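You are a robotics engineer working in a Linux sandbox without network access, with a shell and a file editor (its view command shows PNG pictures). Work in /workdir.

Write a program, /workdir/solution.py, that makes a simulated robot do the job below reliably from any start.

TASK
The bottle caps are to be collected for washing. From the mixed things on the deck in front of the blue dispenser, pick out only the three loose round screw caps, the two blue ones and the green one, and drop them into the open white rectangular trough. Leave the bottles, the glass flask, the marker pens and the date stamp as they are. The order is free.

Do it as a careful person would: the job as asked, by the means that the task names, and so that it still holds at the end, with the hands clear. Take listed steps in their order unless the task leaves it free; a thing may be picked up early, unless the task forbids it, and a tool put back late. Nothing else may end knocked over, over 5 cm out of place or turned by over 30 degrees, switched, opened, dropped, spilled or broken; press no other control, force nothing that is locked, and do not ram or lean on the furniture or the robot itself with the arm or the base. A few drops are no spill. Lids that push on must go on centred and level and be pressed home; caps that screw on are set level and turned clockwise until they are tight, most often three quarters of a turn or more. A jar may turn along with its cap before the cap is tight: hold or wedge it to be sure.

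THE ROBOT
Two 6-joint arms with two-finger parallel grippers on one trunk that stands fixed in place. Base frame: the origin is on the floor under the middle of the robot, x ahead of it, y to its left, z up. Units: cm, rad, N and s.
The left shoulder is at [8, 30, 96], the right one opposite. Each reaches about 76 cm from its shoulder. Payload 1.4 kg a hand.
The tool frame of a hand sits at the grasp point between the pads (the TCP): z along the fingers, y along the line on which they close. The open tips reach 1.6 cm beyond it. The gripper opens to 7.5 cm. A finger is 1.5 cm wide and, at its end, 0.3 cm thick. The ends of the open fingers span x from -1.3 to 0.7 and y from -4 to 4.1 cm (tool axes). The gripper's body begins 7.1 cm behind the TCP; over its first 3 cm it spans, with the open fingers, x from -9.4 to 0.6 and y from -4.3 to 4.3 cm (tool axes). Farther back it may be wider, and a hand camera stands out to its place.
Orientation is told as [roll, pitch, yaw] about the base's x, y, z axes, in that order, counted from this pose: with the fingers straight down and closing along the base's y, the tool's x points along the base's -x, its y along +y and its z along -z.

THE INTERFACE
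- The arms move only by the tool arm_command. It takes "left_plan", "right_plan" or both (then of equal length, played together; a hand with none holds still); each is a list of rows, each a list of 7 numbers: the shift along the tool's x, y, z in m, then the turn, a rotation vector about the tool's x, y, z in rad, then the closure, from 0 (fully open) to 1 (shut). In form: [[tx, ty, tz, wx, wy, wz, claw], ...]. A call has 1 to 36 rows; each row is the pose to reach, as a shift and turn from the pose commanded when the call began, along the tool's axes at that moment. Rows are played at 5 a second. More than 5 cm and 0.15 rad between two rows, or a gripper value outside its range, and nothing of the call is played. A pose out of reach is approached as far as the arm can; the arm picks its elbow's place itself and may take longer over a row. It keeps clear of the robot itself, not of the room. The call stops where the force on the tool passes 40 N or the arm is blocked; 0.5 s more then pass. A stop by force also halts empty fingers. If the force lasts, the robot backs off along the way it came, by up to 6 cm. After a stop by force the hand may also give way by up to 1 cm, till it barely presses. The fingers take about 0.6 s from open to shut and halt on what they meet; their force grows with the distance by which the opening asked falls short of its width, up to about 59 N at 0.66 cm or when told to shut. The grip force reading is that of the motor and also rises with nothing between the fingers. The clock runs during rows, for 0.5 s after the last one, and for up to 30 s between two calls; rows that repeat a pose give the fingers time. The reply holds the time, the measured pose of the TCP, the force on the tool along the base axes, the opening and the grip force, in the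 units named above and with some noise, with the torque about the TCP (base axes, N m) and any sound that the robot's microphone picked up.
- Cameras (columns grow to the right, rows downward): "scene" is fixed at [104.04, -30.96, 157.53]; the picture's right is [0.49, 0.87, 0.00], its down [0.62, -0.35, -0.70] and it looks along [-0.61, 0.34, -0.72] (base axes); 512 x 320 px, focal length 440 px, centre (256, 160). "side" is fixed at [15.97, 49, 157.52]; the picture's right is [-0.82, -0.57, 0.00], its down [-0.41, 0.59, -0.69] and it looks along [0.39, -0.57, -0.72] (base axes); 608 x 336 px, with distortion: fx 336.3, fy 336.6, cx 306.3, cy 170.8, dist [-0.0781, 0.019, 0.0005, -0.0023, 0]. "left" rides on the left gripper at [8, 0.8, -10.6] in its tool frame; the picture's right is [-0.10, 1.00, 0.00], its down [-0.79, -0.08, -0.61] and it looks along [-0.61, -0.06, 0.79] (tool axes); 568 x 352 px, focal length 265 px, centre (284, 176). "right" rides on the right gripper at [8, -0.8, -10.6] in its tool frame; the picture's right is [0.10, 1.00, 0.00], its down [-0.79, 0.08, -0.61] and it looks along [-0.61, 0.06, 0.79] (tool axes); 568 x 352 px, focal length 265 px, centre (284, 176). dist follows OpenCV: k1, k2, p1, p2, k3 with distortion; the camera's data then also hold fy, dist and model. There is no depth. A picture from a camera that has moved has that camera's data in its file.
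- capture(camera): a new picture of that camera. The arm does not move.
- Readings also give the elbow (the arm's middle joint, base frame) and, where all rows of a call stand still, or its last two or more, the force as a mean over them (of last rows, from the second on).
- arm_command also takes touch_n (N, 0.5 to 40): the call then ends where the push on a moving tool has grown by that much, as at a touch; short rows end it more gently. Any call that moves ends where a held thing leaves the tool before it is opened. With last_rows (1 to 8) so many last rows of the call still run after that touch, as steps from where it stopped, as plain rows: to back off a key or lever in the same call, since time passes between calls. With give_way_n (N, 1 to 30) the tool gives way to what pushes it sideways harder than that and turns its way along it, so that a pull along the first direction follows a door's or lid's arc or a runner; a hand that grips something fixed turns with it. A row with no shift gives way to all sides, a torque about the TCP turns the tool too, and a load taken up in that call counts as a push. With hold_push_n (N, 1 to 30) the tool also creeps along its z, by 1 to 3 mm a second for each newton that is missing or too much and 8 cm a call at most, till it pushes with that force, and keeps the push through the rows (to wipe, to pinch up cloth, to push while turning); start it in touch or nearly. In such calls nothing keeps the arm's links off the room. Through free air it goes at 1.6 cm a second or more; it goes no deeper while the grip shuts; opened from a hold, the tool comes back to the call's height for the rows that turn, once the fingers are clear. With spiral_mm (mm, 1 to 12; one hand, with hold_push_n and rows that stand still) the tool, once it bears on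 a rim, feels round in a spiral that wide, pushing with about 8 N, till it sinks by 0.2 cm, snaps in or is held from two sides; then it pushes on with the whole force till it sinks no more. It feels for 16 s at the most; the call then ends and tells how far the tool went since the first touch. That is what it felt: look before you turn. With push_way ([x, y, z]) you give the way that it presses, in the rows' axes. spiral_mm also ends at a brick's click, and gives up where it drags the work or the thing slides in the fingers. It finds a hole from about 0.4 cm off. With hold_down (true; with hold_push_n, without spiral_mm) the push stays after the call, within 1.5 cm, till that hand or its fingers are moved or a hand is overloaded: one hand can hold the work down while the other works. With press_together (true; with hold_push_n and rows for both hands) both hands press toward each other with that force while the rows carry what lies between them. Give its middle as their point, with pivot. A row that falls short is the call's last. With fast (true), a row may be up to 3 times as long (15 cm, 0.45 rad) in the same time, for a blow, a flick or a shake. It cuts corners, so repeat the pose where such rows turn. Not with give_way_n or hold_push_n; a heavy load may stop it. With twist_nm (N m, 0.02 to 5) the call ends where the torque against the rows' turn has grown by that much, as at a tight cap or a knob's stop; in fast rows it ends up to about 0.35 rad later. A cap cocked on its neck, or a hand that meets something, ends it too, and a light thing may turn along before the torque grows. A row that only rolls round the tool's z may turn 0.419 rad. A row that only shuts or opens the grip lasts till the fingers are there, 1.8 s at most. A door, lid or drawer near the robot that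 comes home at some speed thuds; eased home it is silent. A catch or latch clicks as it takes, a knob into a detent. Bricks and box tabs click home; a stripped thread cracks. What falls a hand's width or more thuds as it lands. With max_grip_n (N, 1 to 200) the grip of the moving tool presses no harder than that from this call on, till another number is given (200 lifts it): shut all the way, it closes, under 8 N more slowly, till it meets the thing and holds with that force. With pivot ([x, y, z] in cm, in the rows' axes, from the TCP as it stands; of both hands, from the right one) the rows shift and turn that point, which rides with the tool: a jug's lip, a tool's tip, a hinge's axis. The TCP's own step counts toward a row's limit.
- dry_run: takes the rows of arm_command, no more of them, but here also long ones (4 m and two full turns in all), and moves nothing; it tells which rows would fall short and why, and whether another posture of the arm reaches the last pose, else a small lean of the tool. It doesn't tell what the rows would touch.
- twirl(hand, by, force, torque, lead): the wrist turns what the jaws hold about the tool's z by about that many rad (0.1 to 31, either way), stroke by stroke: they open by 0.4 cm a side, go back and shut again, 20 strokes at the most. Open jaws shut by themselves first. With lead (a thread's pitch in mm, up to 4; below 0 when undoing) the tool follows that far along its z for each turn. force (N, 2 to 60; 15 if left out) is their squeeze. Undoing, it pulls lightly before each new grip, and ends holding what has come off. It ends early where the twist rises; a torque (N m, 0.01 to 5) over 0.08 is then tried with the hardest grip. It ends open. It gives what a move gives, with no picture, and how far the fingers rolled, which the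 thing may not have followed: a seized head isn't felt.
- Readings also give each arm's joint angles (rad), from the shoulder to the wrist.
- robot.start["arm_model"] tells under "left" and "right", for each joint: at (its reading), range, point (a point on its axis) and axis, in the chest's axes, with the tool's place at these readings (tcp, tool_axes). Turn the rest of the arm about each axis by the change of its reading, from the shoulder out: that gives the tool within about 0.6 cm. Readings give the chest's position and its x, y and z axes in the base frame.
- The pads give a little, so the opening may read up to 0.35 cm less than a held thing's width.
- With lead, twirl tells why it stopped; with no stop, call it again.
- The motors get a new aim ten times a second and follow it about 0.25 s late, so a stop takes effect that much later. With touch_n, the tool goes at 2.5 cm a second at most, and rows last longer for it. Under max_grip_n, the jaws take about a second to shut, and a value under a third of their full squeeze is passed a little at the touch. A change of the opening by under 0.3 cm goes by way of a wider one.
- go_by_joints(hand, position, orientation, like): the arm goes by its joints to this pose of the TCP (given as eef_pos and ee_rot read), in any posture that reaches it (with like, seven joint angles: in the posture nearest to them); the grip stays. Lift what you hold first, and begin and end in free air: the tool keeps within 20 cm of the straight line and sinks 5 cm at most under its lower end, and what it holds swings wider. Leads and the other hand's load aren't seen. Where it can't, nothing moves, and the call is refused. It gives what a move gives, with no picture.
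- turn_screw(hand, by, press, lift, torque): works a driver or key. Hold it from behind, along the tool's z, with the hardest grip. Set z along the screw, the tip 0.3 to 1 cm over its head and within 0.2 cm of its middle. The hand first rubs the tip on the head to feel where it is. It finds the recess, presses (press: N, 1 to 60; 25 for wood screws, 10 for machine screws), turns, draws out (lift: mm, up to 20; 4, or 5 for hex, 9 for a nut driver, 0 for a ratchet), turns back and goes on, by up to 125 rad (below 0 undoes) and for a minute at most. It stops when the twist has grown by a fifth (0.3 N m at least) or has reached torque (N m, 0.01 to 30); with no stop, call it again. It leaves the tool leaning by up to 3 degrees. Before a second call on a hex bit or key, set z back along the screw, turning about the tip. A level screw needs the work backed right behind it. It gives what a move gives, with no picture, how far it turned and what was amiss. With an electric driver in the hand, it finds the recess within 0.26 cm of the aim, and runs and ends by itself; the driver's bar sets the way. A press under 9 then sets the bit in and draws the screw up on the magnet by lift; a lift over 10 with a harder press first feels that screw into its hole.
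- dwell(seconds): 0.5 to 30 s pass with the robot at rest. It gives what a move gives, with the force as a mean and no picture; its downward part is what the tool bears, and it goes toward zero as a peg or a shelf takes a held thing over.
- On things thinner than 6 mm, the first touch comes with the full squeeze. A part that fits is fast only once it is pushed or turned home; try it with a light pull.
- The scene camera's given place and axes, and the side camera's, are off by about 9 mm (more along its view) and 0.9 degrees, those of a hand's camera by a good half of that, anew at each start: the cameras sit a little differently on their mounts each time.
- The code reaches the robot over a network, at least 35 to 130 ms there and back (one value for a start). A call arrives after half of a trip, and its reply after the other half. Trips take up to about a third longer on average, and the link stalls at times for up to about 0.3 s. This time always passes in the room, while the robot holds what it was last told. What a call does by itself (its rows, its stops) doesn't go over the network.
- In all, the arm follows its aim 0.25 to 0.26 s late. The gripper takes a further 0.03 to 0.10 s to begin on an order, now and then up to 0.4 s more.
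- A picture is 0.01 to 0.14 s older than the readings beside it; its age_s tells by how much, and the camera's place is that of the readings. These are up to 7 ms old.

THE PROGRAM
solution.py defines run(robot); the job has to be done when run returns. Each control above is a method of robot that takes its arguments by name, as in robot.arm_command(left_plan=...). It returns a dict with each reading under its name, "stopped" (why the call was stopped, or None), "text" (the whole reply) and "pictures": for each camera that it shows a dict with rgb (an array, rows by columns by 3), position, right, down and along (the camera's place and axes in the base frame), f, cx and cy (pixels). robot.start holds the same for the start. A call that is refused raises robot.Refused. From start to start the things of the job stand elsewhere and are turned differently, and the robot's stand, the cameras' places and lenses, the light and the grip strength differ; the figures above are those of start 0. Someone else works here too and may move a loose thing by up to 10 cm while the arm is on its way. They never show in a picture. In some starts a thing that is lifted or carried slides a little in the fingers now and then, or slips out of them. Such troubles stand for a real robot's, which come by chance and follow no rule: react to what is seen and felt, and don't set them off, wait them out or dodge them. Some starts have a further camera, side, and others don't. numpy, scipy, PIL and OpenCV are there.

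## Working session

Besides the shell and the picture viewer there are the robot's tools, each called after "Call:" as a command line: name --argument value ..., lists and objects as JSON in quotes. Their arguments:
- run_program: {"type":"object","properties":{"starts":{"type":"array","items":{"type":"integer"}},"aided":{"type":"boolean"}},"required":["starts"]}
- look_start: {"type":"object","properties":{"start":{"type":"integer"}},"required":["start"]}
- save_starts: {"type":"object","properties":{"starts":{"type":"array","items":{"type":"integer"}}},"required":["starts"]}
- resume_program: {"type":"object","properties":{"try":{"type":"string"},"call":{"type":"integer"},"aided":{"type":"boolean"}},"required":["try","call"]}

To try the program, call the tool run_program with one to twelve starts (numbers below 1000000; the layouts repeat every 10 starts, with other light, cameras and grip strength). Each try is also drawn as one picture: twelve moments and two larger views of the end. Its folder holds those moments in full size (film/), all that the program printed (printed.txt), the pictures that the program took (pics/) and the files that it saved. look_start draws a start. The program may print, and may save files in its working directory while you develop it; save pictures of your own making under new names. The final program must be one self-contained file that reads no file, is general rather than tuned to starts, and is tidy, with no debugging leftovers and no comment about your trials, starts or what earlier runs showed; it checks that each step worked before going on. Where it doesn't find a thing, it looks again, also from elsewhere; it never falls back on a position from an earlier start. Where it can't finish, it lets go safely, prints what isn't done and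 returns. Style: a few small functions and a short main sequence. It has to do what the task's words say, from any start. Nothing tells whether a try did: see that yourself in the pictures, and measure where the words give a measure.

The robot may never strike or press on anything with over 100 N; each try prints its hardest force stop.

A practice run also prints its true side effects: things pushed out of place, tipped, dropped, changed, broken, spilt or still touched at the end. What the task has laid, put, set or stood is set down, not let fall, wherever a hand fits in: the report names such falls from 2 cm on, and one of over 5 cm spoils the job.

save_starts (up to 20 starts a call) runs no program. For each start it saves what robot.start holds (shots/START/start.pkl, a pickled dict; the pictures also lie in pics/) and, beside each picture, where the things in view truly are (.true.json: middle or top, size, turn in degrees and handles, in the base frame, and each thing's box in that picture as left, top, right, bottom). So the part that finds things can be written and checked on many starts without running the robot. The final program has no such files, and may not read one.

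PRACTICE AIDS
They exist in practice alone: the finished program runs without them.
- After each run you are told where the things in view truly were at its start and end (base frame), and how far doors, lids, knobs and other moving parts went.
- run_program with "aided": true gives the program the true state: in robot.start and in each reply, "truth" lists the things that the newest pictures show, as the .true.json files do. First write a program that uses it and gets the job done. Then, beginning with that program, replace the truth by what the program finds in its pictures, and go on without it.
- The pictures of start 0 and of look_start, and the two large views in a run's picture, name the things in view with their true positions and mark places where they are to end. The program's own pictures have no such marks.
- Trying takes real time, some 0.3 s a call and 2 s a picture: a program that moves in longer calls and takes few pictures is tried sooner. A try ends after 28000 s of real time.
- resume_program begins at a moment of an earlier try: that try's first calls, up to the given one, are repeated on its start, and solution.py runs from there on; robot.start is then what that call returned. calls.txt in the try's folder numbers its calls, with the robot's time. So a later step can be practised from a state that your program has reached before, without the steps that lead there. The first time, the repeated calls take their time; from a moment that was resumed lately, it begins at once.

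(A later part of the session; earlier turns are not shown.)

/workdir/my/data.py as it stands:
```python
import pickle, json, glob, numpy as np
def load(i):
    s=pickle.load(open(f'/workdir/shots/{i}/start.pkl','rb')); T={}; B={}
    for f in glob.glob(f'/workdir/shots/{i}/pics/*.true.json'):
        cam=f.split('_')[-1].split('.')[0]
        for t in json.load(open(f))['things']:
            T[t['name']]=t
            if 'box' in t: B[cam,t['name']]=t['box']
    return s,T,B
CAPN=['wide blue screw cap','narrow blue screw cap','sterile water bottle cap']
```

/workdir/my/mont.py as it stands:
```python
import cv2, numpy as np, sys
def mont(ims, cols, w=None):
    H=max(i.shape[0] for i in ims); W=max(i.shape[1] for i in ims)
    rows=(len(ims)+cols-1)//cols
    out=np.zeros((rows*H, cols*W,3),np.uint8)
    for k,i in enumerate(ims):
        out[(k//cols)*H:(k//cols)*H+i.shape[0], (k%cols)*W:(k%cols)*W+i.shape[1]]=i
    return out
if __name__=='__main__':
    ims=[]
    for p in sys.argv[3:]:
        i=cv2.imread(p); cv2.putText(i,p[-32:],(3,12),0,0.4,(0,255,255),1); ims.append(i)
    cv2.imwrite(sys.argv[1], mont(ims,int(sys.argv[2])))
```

```bash
cd /workdir; cat > my/vis.py <<'E'
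import cv2
import numpy as np
from scipy import ndimage
from scipy.optimize import least_squares
from scipy.spatial.transform import Rotation

DECK = 86.0
CAP_HEIGHT = {"blue": 2.0, "green": 1.7}
CAP_RADII = {"blue": (2.3, 2.1), "green": (1.9,)}
TROUGH = np.array([12.7, 8.5, 4.0])
AREA = np.array([[46.0, -42.0], [92.0, 36.0]])


def unit(v):
    return v / np.linalg.norm(v, axis=-1, keepdims=True)


def sample(image, uv):
    """Bilinear values of an image at pixel places; NaN outside of it."""
    return ndimage.map_coordinates(image, [uv[..., 1], uv[..., 0]], order=1, cval=np.nan)


class View:
    """A picture, white-balanced, together with its camera."""

    def __init__(self, picture):
        self.origin = np.array(picture["position"], float)
        self.axes = np.array([picture[k] for k in ("right", "down", "along")], float)
        self.focal = np.array([picture["f"], picture.get("fy", picture["f"])])
        self.middle = np.array([picture["cx"], picture["cy"]]) - 0.5
        self.dist = np.array(picture.get("dist", np.zeros(5)), float)
        rgb = np.asarray(picture["rgb"], np.float32)
        light = rgb.sum(2)
        self.rgb = rgb / np.median(rgb[light >= np.percentile(light, 70)], axis=0)
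        self.grey = self.rgb.mean(2)

    def project(self, points):
        local = (points - self.origin) @ self.axes.T
        x, y = np.moveaxis(local[..., :2] / np.maximum(local[..., 2:], 0.1), -1, 0)
        k1, k2, p1, p2, k3 = self.dist
        r2 = x * x + y * y
        gain = 1 + np.polyval([k3, k2, k1, 0], np.minimum(r2, 2)) + 2 * (p1 * y + p2 * x)
        return np.stack([x * gain + p2 * r2, y * gain + p1 * r2], -1) * self.focal + self.middle

    def ray(self, uv):
        flat = ((np.array(uv) - self.middle) / self.focal).reshape(1, 1, 2)
        return np.append(cv2.undistortPoints(flat, np.eye(3), self.dist), 1) @ self.axes

    def at_height(self, ray, z):
        return self.origin + ray * (z - self.origin[2]) / min(ray[2], -1e-3)

    def colour(self, name):
        """How much of this colour each pixel holds, and where it clearly rules."""
        main = {"green": 1, "blue": 2}[name]
        rgb = cv2.GaussianBlur(self.rgb, (0, 0), 0.6)
        own, rest = rgb[..., main], np.delete(rgb, main, 2)
        tint = (own - rest.max(2)) / (own + rest.max(2) + 0.12)
        return own - rest.mean(2), (tint > 0.085).astype(np.float32)


def cylinder(radius, height):
    turn = np.linspace(0, 2 * np.pi, 40, endpoint=False)
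    return np.array([[radius * np.cos(a), radius * np.sin(a), z]
                     for a in turn for z in (-height / 2, height / 2)])


def outline(pixels, count=48):
    """Evenly spread points and outward normals round the hull of the pixels."""
    hull = cv2.convexHull(pixels.astype(np.float32))[:, 0].astype(float)
    hull = np.vstack([hull, hull[:1]])
    run = np.append(0, np.cumsum(np.linalg.norm(np.diff(hull, axis=0), axis=1)))
    at = np.linspace(0, run[-1], count, endpoint=False)
    points = np.stack([np.interp(at, run, hull[:, k]) for k in (0, 1)], 1)
    tangent = unit(np.roll(points, -1, 0) - np.roll(points, 1, 0))
    return points, tangent[:, ::-1] * [1, -1]


def colour_edges(view, amount, mask, points, normals, reach):
    """Where the colour ends along each normal, and which of these edges are clean."""
    steps = np.arange(-reach, reach + 0.1, 0.5)
    inside = sample(mask, points[:, None] + steps[:, None] * normals[:, None])
    ends = (inside[:, :-1] >= 0.5) & (inside[:, 1:] < 0.5)
    nearest = np.argmin(np.where(ends, np.abs(steps[:-1]), np.inf), axis=1)
    rough = points + steps[nearest, None] * normals
    across = rough[:, None] + np.arange(-2, 3, 0.5)[:, None] * normals[:, None]
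    profile = sample(amount, across)
    share = np.clip(profile / np.maximum(profile[:, :2].mean(1, keepdims=True), 0.02), 0, 1)
    edges = rough + (share.sum(1) * 0.5 - 2.25)[:, None] * normals
    clean = ends.any(1) & np.isfinite(edges[:, 0]) & (sample(view.grey, rough + 3 * normals) > 0.36)
    return edges, clean


def fit_cylinder(view, amount, mask, shape, centre):
    """Fits an upright cylinder to a patch of colour. Gives its centre and a quality, 0 to 1."""
    for reach in (0.5, 0.3, 0.15, 0.15):
        points, normals = outline(view.project(centre + shape))
        size = np.ptp(points, axis=0).mean() / 2
        edges, clean = colour_edges(view, amount, mask, points, normals, 2 + reach * size)
        if clean.sum() < 16:
            return centre, 0.0

        def misfit(c):
            support = (view.project(c + shape) @ normals[clean].T).max(0)
            return (edges[clean] * normals[clean]).sum(1) - support

        slack = 0.6 + 0.025 * size
        fit = least_squares(misfit, centre, loss="cauchy", f_scale=slack * (1 + 4 * reach) / 2, max_nfev=12)
        centre = fit.x
    middle = points.mean(0)
    filled = np.nan_to_num(sample(mask, middle + np.multiply.outer([0.25, 0.5, 0.75], points - middle)))
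    return centre, (np.abs(fit.fun) < slack).sum() / len(points) * filled.mean()


def find_caps(view, colour, radius):
    """Centres of the cap shapes of this colour, ranged by their size as if of this radius."""
    amount, mask = view.colour(colour)
    shape, level = cylinder(radius, CAP_HEIGHT[colour]), DECK + CAP_HEIGHT[colour] / 2
    depth = cv2.GaussianBlur(cv2.distanceTransform(mask.astype(np.uint8), cv2.DIST_L2, 5), (0, 0), 1.5)
    found = []
    for v, u in np.argwhere((depth == ndimage.maximum_filter(depth, 9)) & (depth > 2)):
        ray = view.ray((u, v))
        guess = view.at_height(ray, level)
        width = np.ptp(view.project(guess + shape), axis=0).min() / 2
        if not (0.4 < depth[v, u] / width < 1.6 and on_deck(guess, 10)):
            continue
        centre, quality = fit_cylinder(view, amount, mask, shape, guess)
        if quality > 0.2:
            found.append((quality, centre))
    best = []
    for quality, centre in sorted(found, key=lambda f: -f[0]):
        if all(np.linalg.norm(centre - other) > radius for _, other in best):
            best.append((quality, centre))
    return best


def on_deck(point, margin=0):
    return np.all((point[:2] > AREA[0] - margin) & (point[:2] < AREA[1] + margin))
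E
cat > my/z.py <<'E'
from data import *
from vis import *
import time, collections
np.set_printoptions(precision=2,suppress=True,linewidth=150)
G=collections.defaultdict(list); t0=time.time(); diff=[]
for i in range(80):
    s,T,B=load(i)
    for cam in ('scene','side'):
        v=View(s['pictures'][cam]); got={}
        for col,r in (('blue',2.2),('green',1.9)):
            lev=DECK+CAP_HEIGHT[col]/2
            for q,c in find_caps(v,col,r):
                p=v.at_height(c-v.origin,lev); rad=r*(lev-v.origin[2])/(c[2]-v.origin[2])
                n=min(CAPN,key=lambda n:np.linalg.norm(p-T[n]['centre'])); e=p-T[n]['centre']
                if np.linalg.norm(e)<6 and n not in got: got[n]=(q,rad,*e[:2]); G[n].append(got[n])
                elif 1.4<rad<3: print('FP',i,cam,col,round(q,2),round(rad,2),p)
        for n in CAPN:
            if n not in got or got[n][0]<0.6: print('miss',i,cam,n,np.round(got.get(n,0),2))
        if len(got)==3: diff.append((got[CAPN[0]][1]-got[CAPN[1]][1],*(np.array(got[CAPN[0]][2:])-got[CAPN[2]][2:])))
for n in CAPN: print(n,'\n',np.percentile(G[n],[0,5,50,95,100],axis=0))
print(np.percentile(diff,[0,5,50,95,100],axis=0)); print((time.time()-t0)/160)
E
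python3 my/z.py 2>&1 | tail -70
```

```text
miss 0 side wide blue screw cap [ 0.4   2.25  0.19 -1.03]
FP 2 side blue 0.35 1.86 [62.27 31.78 87.  ]
FP 10 side blue 0.38 2.23 [67.26 23.93 87.  ]
FP 21 scene blue 0.29 1.96 [71.19 22.84 87.  ]
FP 25 side blue 0.26 1.91 [ 82.58 -22.31  87.  ]
FP 38 side blue 0.26 1.82 [ 82.77 -26.67  87.  ]
FP 72 scene blue 0.5 2.3 [64.24 25.25 87.  ]
FP 74 scene blue 0.54 2.48 [71.51 17.98 87.  ]
wide blue screw cap 
 [[ 0.4   2.08 -2.18 -3.02]
 [ 0.92  2.16 -1.61 -1.39]
 [ 1.    2.24 -0.04  0.03]
 [ 1.    2.3   1.94  1.57]
 [ 1.    2.32  3.13  3.66]]
narrow blue screw cap 
 [[ 0.69  1.94 -2.33 -2.64]
 [ 0.98  1.98 -1.46 -1.36]
 [ 1.    2.05 -0.01  0.02]
 [ 1.    2.12  1.83  1.51]
 [ 1.    2.15  3.04  3.06]]
sterile water bottle cap 
 [[ 0.77  1.6  -2.13 -2.92]
 [ 1.    1.64 -1.5  -1.59]
 [ 1.    1.78  0.03  0.  ]
 [ 1.    1.85  1.88  1.39]
 [ 1.    1.87  3.52  3.08]]
[[ 0.13 -0.84 -1.31]
 [ 0.15 -0.48 -0.5 ]
 [ 0.18 -0.02  0.07]
 [ 0.2   0.42  0.69]
 [ 0.23  0.69  1.78]]
0.11764451265335082
```

```bash
cd /workdir; cat >> my/vis.py <<'E'


def spin(yaw):
    return np.array([[np.cos(yaw), -np.sin(yaw)], [np.sin(yaw), np.cos(yaw)]])


def rim_scores(view, middle, yaw, span, step):
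    """How well the trough's bright rim fits at each place of a square grid turned by yaw."""
    half = np.round((TROUGH[:2] - 0.3) / 2 / step).astype(int)
    axis = np.arange(-round(span / step) - half[0], round(span / step) + half[0] + 1) * step
    grid = middle + np.stack(np.meshgrid(axis, axis, indexing="ij"), -1) @ spin(yaw).T
    uv = view.project(np.dstack([grid, np.full(grid.shape[:2], DECK + TROUGH[2])])).astype(np.float32)
    top = np.log(cv2.remap(view.grey, uv, None, cv2.INTER_CUBIC).clip(0.45))
    gap, sides = round(0.5 / step), []
    for k in (0, 1):
        rises = [np.tanh((top - np.roll(top, s, k)) / 0.07) for s in (gap, -gap)]
        ridge = (rises[0] + rises[1] + np.minimum(*rises)) / 3
        line = ndimage.uniform_filter1d(ridge, 2 * (half[1 - k] - gap) + 1, axis=1 - k)
        sides += [np.roll(line, s, k) for s in (half[k], -half[k])]
    inner = (slice(half[0], -half[0]),) * 2
    return np.mean(np.maximum(sides, -0.1), 0)[inner], grid[inner]


def best_rim(view, middle, yaws, span, step):
    best = (-1.0, middle, 0.0)
    for yaw in yaws:
        scores, grid = rim_scores(view, middle, yaw, span, step)
        at = np.unravel_index(scores.argmax(), scores.shape)
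        best = max(best, (scores[at], grid[at], yaw), key=lambda b: b[0])
    return best


def find_trough(view):
    """The best fit of the trough's rim in a picture: score, middle and yaw."""
    _, middle, yaw = best_rim(view, AREA.mean(0), np.radians(np.arange(0, 180, 4)), 24, 0.25)
    return best_rim(view, middle, yaw + np.radians(np.arange(-4, 5)), 1, 0.125)
E
cat > my/z.py <<'E'
from data import *
from vis import *
import time, collections
np.set_printoptions(precision=2,suppress=True,linewidth=150)
G=[]; t0=time.time()
for i in range(80):
    s,T,B=load(i); t=T['white reagent trough']
    for cam in ('scene','side'):
        v=View(s['pictures'][cam]); sc,m,y=find_trough(v)
        e=m-t['centre'][:2]; ey=(np.degrees(y)-t['yaw']+90)%180-90
        b=B[cam,'white reagent trough']
        rel=[]
        for n,col,r in zip(CAPN,('blue','blue','green'),(2.2,2.2,1.9)):
            ps=[v.at_height(c-v.origin,DECK+CAP_HEIGHT[col]/2)-T[n]['centre'] for q,c in find_caps(v,col,r) if q>0.6]
            p=min(ps,key=np.linalg.norm)
            if np.linalg.norm(p)<5: rel.append(np.linalg.norm(p[:2]-e))
        sc2=0
        if i<25:
            v.grey[b[1]:b[3],b[0]:b[2]]=v.grey[b[1]-2,b[0]]; sc2=find_trough(v)[0]
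        G.append((sc,*e,ey,max(rel),sc2))
        if sc<0.4 or max(rel)>0.9 or abs(ey)>4: print(i,cam,np.array(G[-1]))
print(np.percentile(G,[0,5,50,95,100],axis=0)); print((time.time()-t0)/160)
E
python3 my/z.py 2>&1 | tail -70
```

```text
13 side [ 0.33 -1.88  0.71  2.    0.23  0.15]
56 side [  0.38  -1.65   0.03 -89.     3.36   0.  ]
59 scene [ 0.38  1.11 -0.22 89.    4.    0.  ]
76 scene [ 0.48 -0.67 -0.79 -1.    1.25  0.  ]
[[  0.33  -1.89  -2.6  -89.     0.07   0.  ]
 [  0.51  -1.62  -1.45  -1.     0.13   0.  ]
 [  0.8    0.04  -0.08   0.     0.29   0.  ]
 [  0.96   1.63   1.25   2.     0.68   0.32]
 [  0.99   3.35   2.38  89.     4.     0.39]]
0.6741837665438652
```

```bash
cd /workdir; cat > my/z.py <<'E'
from data import *
from vis import *
from mont import mont
ims=[]
for i,cam in [(13,'side'),(56,'side'),(59,'scene'),(76,'scene'),(49,'side'),(29,'scene')]:
    s,T,B=load(i); v=View(s['pictures'][cam]); sc,m,y=find_trough(v); print(sc)
    b=B[cam,'white reagent trough']; u,w=(b[0]+b[2])//2-50,(b[1]+b[3])//2-40
    im=np.pad(s['pictures'][cam]['rgb'][...,::-1],((0,100),(0,100),(0,0)))[w:w+80,u:u+100]
    im=cv2.resize(im,None,fx=4,fy=4,interpolation=cv2.INTER_CUBIC)
    q=np.array([[1,1],[1,-1],[-1,-1],[-1,1]])*[6.2,4.1]@spin(y).T+m
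    for p in (v.project(np.c_[q,np.full(4,90)])-[u,w]+.5)*4: cv2.circle(im,tuple(map(int,p)),2,(0,0,255),-1)
    ims.append(im)
cv2.imwrite('my/a.png',mont(ims,3))
E
python3 my/z.py
```

```text
0.33338684
0.38005322
0.3778678
0.4829114
0.62786347
0.6662487
```

View /workdir/my/a.png

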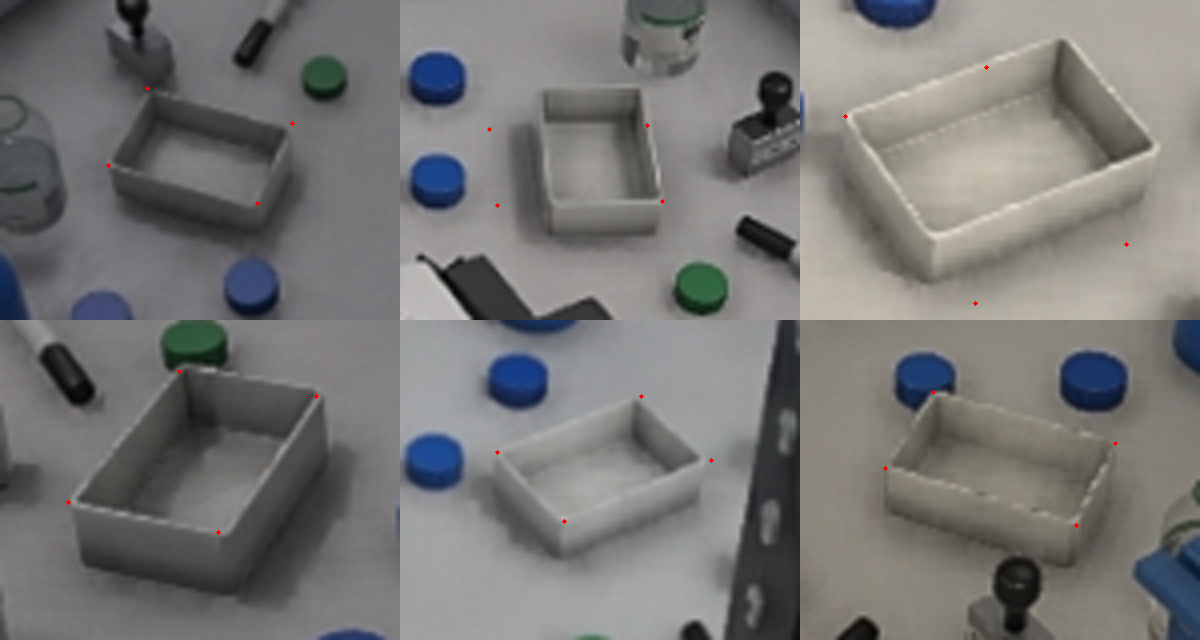

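```bash
cd /workdir; python3 - <<'E'
s=open('my/vis.py').read()
s=s.replace(".clip(0.45))",".clip(0.25))")
s=s.replace("""        sides += [np.roll(line, s, k) for s in (half[k], -half[k])]
""","""        line = np.max([np.roll(line, s, k) - 1.2 * (s * step) ** 2 for s in range(-gap, gap + 1)], 0)
        sides += [np.roll(line, s, k) for s in (half[k], -half[k])]
""")
s=s.replace("""    clean = ends.any(1) & np.isfinite(edges[:, 0]) & (sample(view.grey, rough + 3 * normals) > 0.36)
    return edges, clean""","""    beyond = np.nan_to_num(sample(view.grey, rough + 3 * normals))
    return edges, ends.any(1) & np.isfinite(edges[:, 0]) & (beyond > 0.42 * np.percentile(beyond, 80))""")
s=s.replace("(TROUGH[:2] - 0.3) / 2","(TROUGH[:2] - 0.4) / 2")
open('my/vis.py','w').write(s)
E
cat > my/z.py <<'E'
from data import *
from vis import *
import time, collections
np.set_printoptions(precision=2,suppress=True,linewidth=150)
G=[]; t0=time.time()
for i in range(80):
    s,T,B=load(i); t=T['white reagent trough']
    for cam in ('scene','side'):
        v=View(s['pictures'][cam]); sc,m,y=find_trough(v)
        e=m-t['centre'][:2]; ey=(np.degrees(y)-t['yaw']+90)%180-90
        b=B[cam,'white reagent trough']
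        rel=[]
        for n,col,r in zip(CAPN,('blue','blue','green'),(2.2,2.2,1.9)):
            ps=[v.at_height(c-v.origin,DECK+CAP_HEIGHT[col]/2)-T[n]['centre'] for q,c in find_caps(v,col,r) if q>0.6]
            p=min(ps,key=np.linalg.norm)
            if np.linalg.norm(p)<5: rel.append(np.linalg.norm(p[:2]-e))
        sc2=np.nan
        if i<25:
            v.grey[b[1]:b[3],b[0]:b[2]]=v.grey[b[1]-2,b[0]]; sc2=find_trough(v)[0]
        G.append((sc,*e,ey,max(rel),sc2))
        if sc<0.55 or max(rel)>0.9 or abs(ey)>4: print(i,cam,np.array(G[-1]))
print(np.nanpercentile(G,[0,5,50,95,100],axis=0)); print((time.time()-t0)/160)
E
python3 my/z.py 2>&1 | tail -70
```

```text
13 side [ 0.36 -1.88  0.71  1.    0.23  0.14]
26 side [ 0.48  0.04 -1.06 -2.    0.23   nan]
27 scene [ 0.53  0.5  -1.46  1.    0.14   nan]
33 side [0.49 2.51 0.08 2.   0.32  nan]
47 scene [ 0.53  2.14 -0.05 -1.    0.32   nan]
66 side [ 0.55  0.89 -0.82  1.    0.35   nan]
76 scene [ 0.68 -0.86 -1.12  0.    0.95   nan]
[[ 0.36 -1.94 -2.45 -2.    0.07  0.11]
 [ 0.57 -1.56 -1.45 -1.    0.13  0.18]
 [ 0.84  0.04 -0.08  0.    0.31  0.3 ]
 [ 0.96  1.94  1.36  1.05  0.58  0.37]
 [ 0.98  3.35  2.88  2.    0.95  0.53]]
0.7276309594511986
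```

```bash
cd /workdir; cat > my/arm.py <<'E'


FINGERS_DOWN = np.diag([-1.0, 1.0, -1.0])
LEANS = np.radians(np.arange(20, 72, 0.5))
UP = np.array([0.0, 0.0, 1.0])
FULL_OPENING = 7.5


class Setback(Exception):
    """A step did not work out; the job is looked at afresh."""


def hand_axes(heading, lean):
    return Rotation.from_euler("ZY", np.stack([heading, -lean], -1)).as_matrix() @ FINGERS_DOWN


class Arm:
    def __init__(self, robot, side):
        self.robot, self.side, self.reading = robot, side, robot.start
        model = robot.start["arm_model"][side]
        joints = np.array(model["point"]) + robot.start["chest position"]
        self.base, self.shoulder_z = joints[0, :2], joints[1, 2]
        self.shoulder_out = np.linalg.norm(joints[1, :2] - self.base)
        self.links = np.linalg.norm(joints[[3, 4]] - joints[[1, 3]], axis=1)
        self.wrist = np.array(model["tool_axes"]) @ (np.array(model["point"][4]) - model["tcp"])
        self.wrist_link = (joints[5] - joints[4]) @ model["tool_axes"][2]
        self.aim, self.aim_axes, self.home = self.place, self.axes, self.place
        self.claw = 0.0

    @property
    def place(self):
        return np.array(self.reading[self.side + "_eef_pos"])

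    @property
    def axes(self):
        return Rotation.from_euler("xyz", self.reading[self.side + "_ee_rot"]).as_matrix() @ FINGERS_DOWN

    @property
    def opening(self):
        return self.reading[self.side + "_grip_width"]

    def polar(self, point):
        x, y = np.moveaxis(point[..., :2] - self.base, -1, 0)
        return np.hypot(x, y), np.arctan2(y, x)

    def from_polar(self, radius, bearing, z):
        return np.stack([self.base[0] + radius * np.cos(bearing), self.base[1] + radius * np.sin(bearing), z], -1)

    def least_lean(self, point, swing=0.0, spare=0.3):
        """The least outward lean of the hand with which the arm reaches each point; NaN if none does."""
        radius, z, swing = (np.asarray(a)[..., None] for a in (self.polar(point)[0], point[..., 2], swing))
        sin, cos = np.sin(LEANS), np.cos(LEANS)
        behind, aside = -self.wrist[2] - self.wrist_link, -self.wrist[0]
        back, rise = behind * sin - aside * cos, behind * cos + aside * sin
        ahead, across = radius - back * np.cos(swing), back * np.sin(swing)
        pitch = np.arctan2(-cos, sin * np.cos(swing + np.arctan2(across, ahead)))
        out = np.hypot(ahead, across) - self.shoulder_out - self.wrist_link * np.cos(pitch)
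        up = z + rise - self.shoulder_z - self.wrist_link * np.sin(pitch)
        span, (upper, fore) = np.hypot(out, up), self.links
        forearm = np.arctan2(up, out) - np.arccos(np.clip((span**2 + fore**2 - upper**2) / (2 * span * fore), -1, 1))
        fits = (span < upper + fore - spare) & (forearm - pitch < 1.72)
        return np.where(fits.any(-1), LEANS[fits.argmax(-1)], np.nan)

    def play(self, places, axes, **options):
        rows = [[*(self.aim_axes.T @ (p - self.aim) / 100), *Rotation.from_matrix(self.aim_axes.T @ a).as_rotvec(),
                 self.claw] for p, a in zip(places, axes)]
        self.reading = self.robot.arm_command(**{self.side + "_plan": rows + rows[-1:]}, **options)
        self.aim, self.aim_axes = places[-1], axes[-1]
        if self.reading["stopped"] or "out of reach" in self.reading["text"]:
            self.aim, self.aim_axes = self.place, self.axes
            raise Setback(self.reading["stopped"] or "a pose was out of reach")

    def move(self, goal, swing=0.0, lean=0.0, step=2.5):
        """Sweeps round the shoulder to the goal, leaning the hand at least as far as the reach needs."""
        radius, bearing = self.polar(np.array([self.aim, goal]))
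        heading = np.arctan2(-self.aim_axes[0, 1], self.aim_axes[1, 1])
        ends = np.array([radius, bearing, [self.aim[2], goal[2]], [heading - bearing[0], swing],
                         [np.arccos(-self.aim_axes[2, 2]), np.fmax(lean, self.least_lean(goal, swing))]])
        change = np.abs(np.diff(ends)[:, 0])
        count = int(np.ceil(max(np.linalg.norm(goal - self.aim) / step, change[[1, 3, 4]].sum() / 0.07, 1)))
        radius, bearing, z, swings, leans = np.linspace(*ends.T, min(count, 34) + 1)[1:].T
        places = self.from_polar(radius, bearing, z)
        needed = self.least_lean(places, swings)
        if np.isnan(needed[-1]):
            raise Setback("a pose was out of reach")
        self.play(places, hand_axes(bearing + swings, np.fmax(leans, needed)))

    def grip(self, opening):
        self.claw = float(np.clip(1 - opening / FULL_OPENING, 0, 1))
        self.play([self.aim] * 3, [self.aim_axes] * 3, max_grip_n=25)
E
cat > my/probe.py <<'E'

import pickle
LOG=[]
def run(robot):
    np.set_printoptions(precision=2,suppress=True)
    arms={s:Arm(robot,s) for s in ('left','right')}
    T={t['name']:t for t in robot.start['truth']}
    def shot(a,tag,cam=None):
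        r=robot.capture(camera=cam or a.side)
        for t in r['truth']:
            if t['name'] in T and np.linalg.norm(np.subtract(t['centre'],T[t['name']]['centre']))>0.5 and t['name']!=held[0]: print('   MOVED',t['name'],T[t['name']]['centre'],t['centre'],t['yaw'],t['tilt'],'at',tag,a.reading['t'])
            T[t['name']]=t
        pic=r['pictures'][cam or a.side]
        LOG.append(dict(tag=tag,side=a.side,cam=cam or a.side,pic=pic,truth=dict(T),place=a.place,axes=a.axes,opening=a.opening,aim=a.aim,aim_axes=a.aim_axes,name=cur[0]))
        return View(pic)
    held=[None]; cur=[None]
    for name,col,r in (('narrow blue screw cap','blue',2.1),('wide blue screw cap','blue',2.3),('sterile water bottle cap','green',1.9)):
      for attempt in range(2):
        cur[0]=name
        c=np.array(T[name]['centre']); tr=np.array(T['white reagent trough']['centre'])
        ok=[a for a in arms.values() if a.polar(c)[0]<69.8] or [min(arms.values(),key=lambda a:a.polar(c)[0])]
        a=min(ok,key=lambda a:a.polar(tr)[0]); H=CAP_HEIGHT[col]
        print(name,a.side,'r',a.polar(c)[0].round(1),'trough r',a.polar(tr)[0].round(1))
        done=False
        try:
            a.move(a.home+[0,0,8]); a.claw=0
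            a.move(a.from_polar(40,a.polar(c)[1],97.))
            c0=c.copy()
            for back,up in ((8,7),(2.5,3),(0,0),(0,0)):
                rad,b=a.polar(c); u=np.array([np.cos(b),np.sin(b),0])
                lean=max(a.least_lean(c-0.7*u+UP*1.2),0.6)
                g=c-u*(1.6*np.sin(lean)-0.7*np.cos(lean)+0.1)+UP*(0.45-H/2+1.6*np.cos(lean)+0.7*np.sin(lean))
                g=g-back*u+up*UP
                if back==0 and np.linalg.norm(g-a.place)<0.35: break
                if back==0: a.claw=1-(2*r+2)/7.5
                a.move(g+((a.aim-a.place) if back<8 else 0),lean=lean,step=2.5 if back==8 else 1.2)
                v=shot(a,f'hover{back}')
                f=[(q,p) for q,p in find_caps(v,col,r) if q>0.4 and np.linalg.norm(p-c)<4]
                print('  back',back,'lean',np.degrees(lean).round(1),'miss',a.place-g,'sag',a.place-a.aim,'F',a.reading[a.side+'_ft_force'],'seen',[(round(q,2),p-T[name]['centre']) for q,p in f])
                if not f: raise Setback('not seen')
                c=f[0][1]
            a.grip(0); print('  width',a.opening,a.reading[a.side+'_finger_force']); held[0]=name
            off=a.axes.T@(c-a.place)
            a.move(a.aim+UP*5.5-u*2,lean=lean,step=1.5); shot(a,'lift'); print('  width',a.opening,T[name]['centre'],T[name]['tilt'])
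            t=T['white reagent trough']; tr=np.array(t['centre'])
            S=np.array([[x,y] for x in np.linspace(-3.4,3.4,9) for y in np.linspace(-1.3,1.3,3)])@spin(np.radians(t['yaw'])).T+tr[:2]
            rr=a.polar(S)[0]; cost=np.maximum(rr-72.5,0)*5-0.1*rr
            for n in T:
                if 'cap' in n and n!=name: cost=cost+np.maximum(4.6-np.linalg.norm(S-T[n]['centre'][:2],axis=1),0)
            s=np.append(S[cost.argmin()],0); rad,b=a.polar(s); u=np.array([np.cos(b),np.sin(b),0])
            a.move(s-u*10+UP*96,lean=0.8); shot(a,'pre10')
            a.move(s-u*4+UP*94); shot(a,'pre4')
            a.move(s-u*1+UP*93); shot(a,'above'); shot(a,'above','scene'); shot(a,'above','side')
            print('  above: r',rad.round(1),'lean',np.degrees(np.arccos(-a.axes[2,2])).round(1),'cap true - read',T[name]['centre']-(a.place+a.axes@off),'grasp true-read',c0-c,'w',a.opening,'tilt',T[name]['tilt'])
            lean=a.least_lean(s-u*1+UP*91)
            z=max(90.6,87.0+1.4+8*np.sin(lean)-10.6*np.cos(lean))
            a.move(s-u*1+UP*(z+0.5),step=1); shot(a,'low')
            print('  low',a.place,'F',a.reading[a.side+'_ft_force'],T[name]['centre'],'goal',s)
            a.grip(2*r+1.2); 
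            a.move(a.aim+UP*3-u*2,step=1.5); shot(a,'after'); print('  lies',T[name]['centre'],T[name]['tilt']); done=True
        except Setback as e:
            print('  SETBACK',e,a.reading['text'][-300:] if a.reading['stopped'] else ''); a.claw=0
        held[0]=None
        rad,b=a.polar(a.aim)
        a.move(a.from_polar(rad-6,b,96.)); a.move(a.from_polar(40,b,97.)); a.move(a.home+[0,0,8]); print('  park',a.place-a.aim, np.degrees(Rotation.from_matrix(a.axes@a.aim_axes.T).as_rotvec()))
        shot(a,'park','scene')
        if done: break
    pickle.dump(LOG,open('log.pkl','wb'))
E
cat my/vis.py my/arm.py my/probe.py > solution.py
```

```text
(no output)
```

Call:
run_program --starts '[0,3]' --aided true

```text
start 0: the program crashed; ended at 0 s after 1 calls; force stops 0; side effects: none; picture: runs/007_start0/film.png
truly, at the start (base frame, cm): wide blue screw cap middle [63.0, 11.0, 87.0], turned 0.0 degrees; white reagent trough middle [66.7, -4.6, 88.0], turned -101.0 degrees; narrow blue screw cap middle [57.0, 1.0, 87.0], turned 0.0 degrees; sterile water bottle cap middle [68.0, -18.0, 86.8], turned 0.0 degrees; blue marker pen middle [57.0, -34.8, 86.9], turned 10.0 degrees; blue marker cap middle [57.9, -39.9, 86.9], turned 10.0 degrees; blue bottle middle [67.0, 25.4, 94.6], turned -99.0 degrees; black marker cap middle [75.2, -16.6, 86.9], turned 20.0 degrees; black marker pen middle [77.0, -21.5, 86.9], turned 20.0 degrees; tall glass flask middle [82.8, 27.7, 98.5], turned 0.0 degrees
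truly, at the end (base frame, cm): wide blue screw cap middle [63.0, 11.0, 87.0], turned 0.0 degrees; white reagent trough middle [66.7, -4.6, 88.0], turned -101.0 degrees; narrow blue screw cap middle [57.0, 1.0, 87.0], turned 0.0 degrees; sterile water bottle cap middle [68.0, -18.0, 86.8], turned 0.0 degrees; blue marker pen middle [57.0, -34.8, 86.9], turned 10.0 degrees; blue marker cap middle [57.9, -39.9, 86.9], turned 10.0 degrees; blue bottle middle [67.0, 25.4, 94.6], turned -99.0 degrees; black marker cap middle [75.2, -16.6, 86.9], turned 20.0 degrees; black marker pen middle [77.0, -21.5, 86.9], turned 20.0 degrees; tall glass flask middle [82.8, 27.7, 98.5], turned 0.0 degrees
narrow blue screw cap right r 59.7 trough r 65.8
Traceback (most recent call last):
  File "solution.py", line 290, in run
    a.move(a.home+[0,0,8]); a.claw=0
    ~~~~~~^^^^^^^^^^^^^^^^
  File "solution.py", line 260, in move
    self.play(places, hand_axes(bearing + swings, np.fmax(leans, needed)))
    ~~~~~~~~~^^^^^^^^^^^^^^^^^^^^^^^^^^^^^^^^^^^^^^^^^^^^^^^^^^^^^^^^^^^^^
  File "solution.py", line 241, in play
    self.reading = self.robot.arm_command(**{self.side + "_plan": rows + rows[-1:]}, **options)
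                   ~~~~~~~~~~~~~~~~~~~~~~^^^^^^^^^^^^^^^^^^^^^^^^^^^^^^^^^^^^^^^^^^^^^^^^^^^^^^
Refused: row 1 steps farther than a row can; nothing moved

start 3: the program crashed; ended at 0 s after 1 calls; force stops 0; side effects: none; picture: runs/007_start3/film.png
truly, at the start (base frame, cm): wide blue screw cap middle [68.0, 16.0, 87.0], turned 0.0 degrees; white reagent trough middle [73.2, 0.6, 88.0], turned -156.0 degrees; narrow blue screw cap middle [62.0, 6.0, 87.0], turned 0.0 degrees; sterile water bottle cap middle [73.0, -13.0, 86.8], turned 0.0 degrees; blue marker pen middle [62.0, -29.8, 86.9], turned 10.0 degrees; blue marker cap middle [62.9, -34.9, 86.9], turned 10.0 degrees; blue bottle middle [71.1, 24.4, 94.6], turned 176.0 degrees; black marker pen middle [82.0, -16.5, 86.9], turned 20.0 degrees; black marker cap middle [80.2, -11.6, 86.9], turned 20.0 degrees
truly, at the end (base frame, cm): wide blue screw cap middle [68.0, 16.0, 87.0], turned 0.0 degrees; white reagent trough middle [73.2, 0.6, 88.0], turned -156.0 degrees; narrow blue screw cap middle [62.0, 6.0, 87.0], turned 0.0 degrees; sterile water bottle cap middle [73.0, -13.0, 86.8], turned 0.0 degrees; blue marker pen middle [62.0, -29.8, 86.9], turned 10.0 degrees; blue marker cap middle [62.9, -34.9, 86.9], turned 10.0 degrees; blue bottle middle [71.1, 24.4, 94.6], turned 176.0 degrees; black marker pen middle [82.0, -16.5, 86.9], turned 20.0 degrees; black marker cap middle [80.2, -11.6, 86.9], turned 20.0 degrees
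narrow blue screw cap left r 60.9 trough r 73.4
Traceback (most recent call last):
  File "solution.py", line 290, in run
    a.move(a.home+[0,0,8]); a.claw=0
    ~~~~~~^^^^^^^^^^^^^^^^
  File "solution.py", line 260, in move
    self.play(places, hand_axes(bearing + swings, np.fmax(leans, needed)))
    ~~~~~~~~~^^^^^^^^^^^^^^^^^^^^^^^^^^^^^^^^^^^^^^^^^^^^^^^^^^^^^^^^^^^^^
  File "solution.py", line 241, in play
    self.reading = self.robot.arm_command(**{self.side + "_plan": rows + rows[-1:]}, **options)
                   ~~~~~~~~~~~~~~~~~~~~~~^^^^^^^^^^^^^^^^^^^^^^^^^^^^^^^^^^^^^^^^^^^^^^^^^^^^^^
Refused: row 1 steps farther than a row can; nothing moved
```

```bash
cd /workdir; python3 - <<'E'
s=open('my/arm.py').read()
s=s.replace("np.arange(20, 72, 0.5)","np.arange(0, 72, 0.5)")
a=s.index("    def move(");b=s.index("    def grip(")
s=s[:a]+'''    def move(self, goal, swing=0.0, lean=0.3, step=2.5):
        """Sweeps round the shoulder to the goal, leaning the hand at least as far as the reach needs."""
        radius, bearing = self.polar(np.array([self.aim, goal]))
        heading = np.arctan2(-self.aim_axes[0, 1], self.aim_axes[1, 1])
        ends = np.array([radius, bearing, [self.aim[2], goal[2]], [heading - bearing[0], swing],
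                         [np.arccos(-self.aim_axes[2, 2]), np.fmax(lean, self.least_lean(goal, swing))]])
        radius, bearing, z, swings, leans = np.linspace(*ends.T, 300).T
        places = self.from_polar(radius, bearing, z)
        needed = self.least_lean(places, swings)
        if np.isnan(needed[-1]):
            raise Setback("a pose was out of reach")
        angles = np.stack([bearing + swings, np.fmax(leans, needed)], 1)
        travel, turn = (np.linalg.norm(np.diff(a, axis=0), axis=1) for a in (places, angles))
        effort = np.cumsum(np.maximum(travel / step, turn / 0.08) + 1e-6)
        count = min(int(effort[-1]) + 1, 35)
        rows = 1 + np.searchsorted(effort, np.linspace(0, effort[-1], count + 1)[1:])
        self.play(places[rows], hand_axes(*angles[rows].T))

'''+s[b:]
open('my/arm.py','w').write(s)
E
cat my/vis.py my/arm.py my/probe.py > solution.py
```

```text
(no output)
```

Call:
run_program --starts '[0,3]' --aided true

```text
start 0: the program ran to its end; ended at 100 s after 92 calls; force stops 0; side effects: trough was pushed out of place; picture: runs/008_start0/film.png
truly, at the start (base frame, cm): wide blue screw cap middle [63.0, 11.0, 87.0], turned 0.0 degrees; white reagent trough middle [66.7, -4.6, 88.0], turned -101.0 degrees; narrow blue screw cap middle [57.0, 1.0, 87.0], turned 0.0 degrees; sterile water bottle cap middle [68.0, -18.0, 86.8], turned 0.0 degrees; blue marker pen middle [57.0, -34.8, 86.9], turned 10.0 degrees; blue marker cap middle [57.9, -39.9, 86.9], turned 10.0 degrees; blue bottle middle [67.0, 25.4, 94.6], turned -99.0 degrees; black marker cap middle [75.2, -16.6, 86.9], turned 20.0 degrees; black marker pen middle [77.0, -21.5, 86.9], turned 20.0 degrees; tall glass flask middle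 [82.8, 27.7, 98.5], turned 0.0 degrees
truly, at the end (base frame, cm): wide blue screw cap middle [69.3, -7.9, 87.4], turned 175.0 degrees; white reagent trough middle [70.8, -7.6, 88.0], turned -100.0 degrees; narrow blue screw cap middle [72.9, -4.0, 87.4], turned -5.0 degrees; sterile water bottle cap middle [71.2, -11.5, 88.1], turned 9.0 degrees; blue marker pen middle [57.0, -34.8, 86.9], turned 10.0 degrees; blue marker cap middle [57.9, -39.9, 86.9], turned 10.0 degrees; blue bottle middle [67.0, 25.4, 94.6], turned -99.0 degrees; black marker cap middle [75.2, -16.6, 86.9], turned 20.0 degrees; black marker pen middle [77.0, -21.5, 86.9], turned 20.0 degrees; clear microplate middle [78.5, -50.0, 101.7], turned 0.0 degrees; tall glass flask middle [82.8, 27.7, 98.5], turned 0.0 degrees; black microplate middle [78.5, -50.0, 105.7], turned 0.0 degrees
truly, parts that move: dispenser plate carrier slides from 0 (shut) to 148 (open) mm: 0 at the start, 0 to 0 on the way, 0 at the end; blue pump cover turns from 0 (shut) to 95 (open) degrees: -0 at the start, -0 to -0 on the way, -0 at the end
03  0.19  0.03] F [-12.6, 4.8, -2.0] seen [(np.float64(0.65), array([ 1.66, -1.7 ,  1.46]))]
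  back 0 lean 36.5 miss [ 0.21 -0.09  0.46] sag [0.19 0.1  0.49] F [-11.5, 3.8, -1.5] seen [(np.float64(0.71), array([ 1.75, -1.75,  1.43]))]
  width 4.45 22.6
  width 4.45 [61.2, 11.2, 91.2] 1
   MOVED white reagent trough [66.7, -4.6, 88.0] [67.7, -5.1, 88.0] -102.0 0 at pre4 48.8
   MOVED narrow blue screw cap [69.0, -1.1, 87.4] [69.9, -1.7, 87.4] -6.0 0 at pre4 48.8
   MOVED white reagent trough [67.7, -5.1, 88.0] [70.2, -6.6, 88.0] -99.0 0 at above 50.0
   MOVED narrow blue screw cap [69.9, -1.7, 87.4] [72.3, -3.0, 87.4] -4.0 0 at above 50.0
  above: r 72.3 lean 64.9 cap true - read [-0.96  1.77 -2.29] grasp true-read [-1.75  1.75 -1.43] w 4.46 tilt 22
   MOVED white reagent trough [70.2, -6.6, 88.0] [70.7, -6.8, 88.0] -99.0 0 at low 51.7
   MOVED narrow blue screw cap [72.3, -3.0, 87.4] [72.8, -3.2, 87.4] -4.0 0 at low 51.7
  low [67.25 -8.03 94.86] F [-11.6, 7.9, 1.1] [67.1, -6.7, 91.6] goal [67.33 -8.19  0.  ]
  SETBACK a pose was out of reach 
  park [-1.11  0.25 -4.33] [ 0.1   0.86 -0.11]
   MOVED wide blue screw cap [67.1, -6.7, 91.6] [69.2, -7.3, 87.4] 175.0 180 at park 60.9
wide blue screw cap right r 67.2 trough r 68.7
  back 8 lean 47.5 miss [-0.26 -0.1   0.42] sag [-0.26 -0.1   0.42] F [-5.9, -1.8, -2.0] seen []
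  SETBACK not seen 
  park [ 0.13  0.01 -0.13] [-0.   0.4  0.1]
sterile water bottle cap right r 63.2 trough r 68.7
  back 8 lean 37.5 miss [-0.4  -0.3   0.28] sag [-0.4  -0.3   0.28] F [-6.7, -1.1, -1.7] seen [(np.float64(1.0), array([ 0.45, -0.16, -0.44]))]
  back 2.5 lean 38.0 miss [0.38 0.1  0.27] sag [-0.02 -0.2   0.56] F [-4.4, -1.8, 0.0] seen [(np.float64(0.81), array([ 0.11, -0.15, -0.1 ]))]
  back 0 lean 37.5 miss [ 0.06  0.01 -0.  ] sag [ 0.04 -0.19  0.55] F [-5.5, -1.1, 0.2] seen [(np.float64(0.54), array([ 0.2 , -0.17, -0.03]))]
  width 3.68 22.7
  width 3.68 [66.1, -18.6, 91.0] 1
  above: r 68.2 lean 51.8 cap true - read [-0.26 -0.19  0.11] grasp true-read [-0.2   0.17  0.03] w 3.68 tilt 13
  low [ 70.36 -11.04  91.47] F [-2.4, -0.6, 0.4] [70.8, -11.1, 90.6] goal [ 71.33 -10.59   0.  ]
   MOVED wide blue screw cap [69.2, -7.3, 87.4] [69.3, -7.9, 87.4] 175.0 180 at after 93.6
   MOVED white reagent trough [70.7, -7.0, 88.0] [70.8, -7.6, 88.0] -100.0 0 at after 93.6
   MOVED narrow blue screw cap [72.9, -3.4, 87.4] [72.9, -4.0, 87.4] -5.0 0 at after 93.6
  lies [71.2, -11.5, 88.1] 35
  park [ 0.17 -0.16 -0.16] [-0.11  0.4   0.01]

start 3: the program ran to its end; ended at 93 s after 88 calls; force stops 0; side effects: none; picture: runs/008_start3/film.png
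truly, at the start (base frame, cm): wide blue screw cap middle [68.0, 16.0, 87.0], turned 0.0 degrees; white reagent trough middle [73.2, 0.6, 88.0], turned -156.0 degrees; narrow blue screw cap middle [62.0, 6.0, 87.0], turned 0.0 degrees; sterile water bottle cap middle [73.0, -13.0, 86.8], turned 0.0 degrees; blue marker pen middle [62.0, -29.8, 86.9], turned 10.0 degrees; blue marker cap middle [62.9, -34.9, 86.9], turned 10.0 degrees; blue bottle middle [71.1, 24.4, 94.6], turned 176.0 degrees; black marker pen middle [82.0, -16.5, 86.9], turned 20.0 degrees; black marker cap middle [80.2, -11.6, 86.9], turned 20.0 degrees
truly, at the end (base frame, cm): wide blue screw cap middle [68.1, 0.0, 88.4], turned -29.0 degrees; white reagent trough middle [71.3, 1.5, 88.0], turned -156.0 degrees; narrow blue screw cap middle [70.7, 1.9, 87.4], turned -1.0 degrees; sterile water bottle cap middle [71.3, -0.6, 90.0], turned 26.0 degrees; blue marker pen middle [62.0, -29.8, 86.9], turned 10.0 degrees; blue marker cap middle [62.9, -34.9, 86.9], turned 10.0 degrees; blue bottle middle [71.7, 25.7, 94.6], turned 178.0 degrees
truly, parts that move: dispenser plate carrier slides from 0 (shut) to 148 (open) mm: 0 at the start, 0 to 0 on the way, 0 at the end; blue pump cover turns from 0 (shut) to 95 (open) degrees: -0 at the start, -0 to -0 on the way, -0 at the end
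4.06 21.6
  width 4.06 [60.3, 7.7, 91.3] 2
  above: r 72.4 lean 63.9 cap true - read [ 0.07  0.23 -0.78] grasp true-read [-0.29 -0.85 -0.52] w 4.06 tilt 29
  low [71.74  2.23 91.78] F [-8.8, 3.2, -0.3] [72.2, 2.1, 90.4] goal [72.67  1.79  0.  ]
   MOVED white reagent trough [73.2, 0.6, 88.0] [72.2, 1.4, 88.0] -151.0 0 at after 24.4
  lies [71.5, 1.6, 87.4] 0
  park [ 0.06 -0.02 -0.17] [ 0.16  0.46 -0.47]
wide blue screw cap left r 63.6 trough r 72.1
  back 8 lean 38.5 miss [-0.29  0.07  0.32] sag [-0.29  0.07  0.32] F [-8.9, 1.6, -3.2] seen [(np.float64(1.0), array([0.49, 0.22, 0.47]))]
  back 2.5 lean 40.0 miss [ 0.18 -0.19  0.24] sag [-0.11 -0.12  0.56] F [-14.6, 3.4, -2.9] seen [(np.float64(0.85), array([0.29, 0.8 , 0.52]))]
   MOVED blue bottle [71.1, 24.4, 94.6] [71.6, 25.2, 94.6] 178.0 0 at hover0 40.0
  back 0 lean 39.0 miss [ 0.24 -0.31  0.26] sag [ 0.13 -0.43  0.82] F [-0.4, -0.1, 0.5] seen [(np.float64(0.79), array([0.38, 1.05, 0.56]))]
   MOVED blue bottle [71.6, 25.2, 94.6] [71.7, 25.7, 94.7] 178.0 0 at hover0 41.1
  back 0 lean 39.0 miss [ 0.1  -0.11 -0.41] sag [ 0.23 -0.53  0.41] F [9.2, -3.0, 2.5] seen [(np.float64(0.79), array([0.32, 1.08, 0.61]))]
  width 4.46 22.2
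  width 4.46 [66.1, 17.2, 91.2] 1
  above: r 71.2 lean 60.1 cap true - read [ 0.01  0.07 -0.85] grasp true-read [-0.32 -1.08 -0.61] w 4.46 tilt 20
  low [69.13 -0.91 91.96] F [-12.6, 6.9, 0.6] [69.9, -1.2, 90.6] goal [69.86 -1.39  0.  ]
   MOVED white reagent trough [72.2, 1.4, 88.0] [71.3, 1.5, 88.0] -156.0 0 at after 55.8
   MOVED narrow blue screw cap [71.5, 1.6, 87.4] [70.7, 1.8, 87.4] -1.0 0 at after 55.8
  lies [68.1, -0.1, 88.4] 32
  park [ 0.06 -0.05 -0.19] [ 0.05  0.52 -0.39]
sterile water bottle cap right r 69.1 trough r 72.5
  back 8 lean 52.0 miss [-0.28 -0.2   0.26] sag [-0.28 -0.2   0.26] F [-6.9, -1.5, -1.0] seen [(np.float64(0.81), array([ 1.71, -0.01, -0.68]))]
  back 2.5 lean 56.0 miss [0.23 0.26 0.37] sag [-0.06  0.06  0.63] F [-6.9, -1.5, -0.5] seen [(np.float64(0.65), array([ 1.16, -0.07, -0.15]))]
  back 0 lean 55.0 miss [0.07 0.13 0.15] sag [0.01 0.2  0.78] F [-8.2, -1.6, 0.1] seen [(np.float64(0.88), array([ 1.24,  0.01, -0.04]))]
  width 3.66 21.8
  width 3.66 [71.4, -13.6, 91.3] 0
  above: r 72.5 lean 64.0 cap true - read [-1.2  -0.5  -0.23] grasp true-read [-1.24 -0.01  0.04] w 3.66 tilt 7
  low [71.07 -0.14 92.27] F [-1.6, -1.0, 1.8] [71.0, 0.0, 91.4] goal [71.83  0.31  0.  ]
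  lies [71.3, -0.6, 90.0] 45
  park [ 0.02  0.07 -0.14] [-0.11  0.29  0.09]
```

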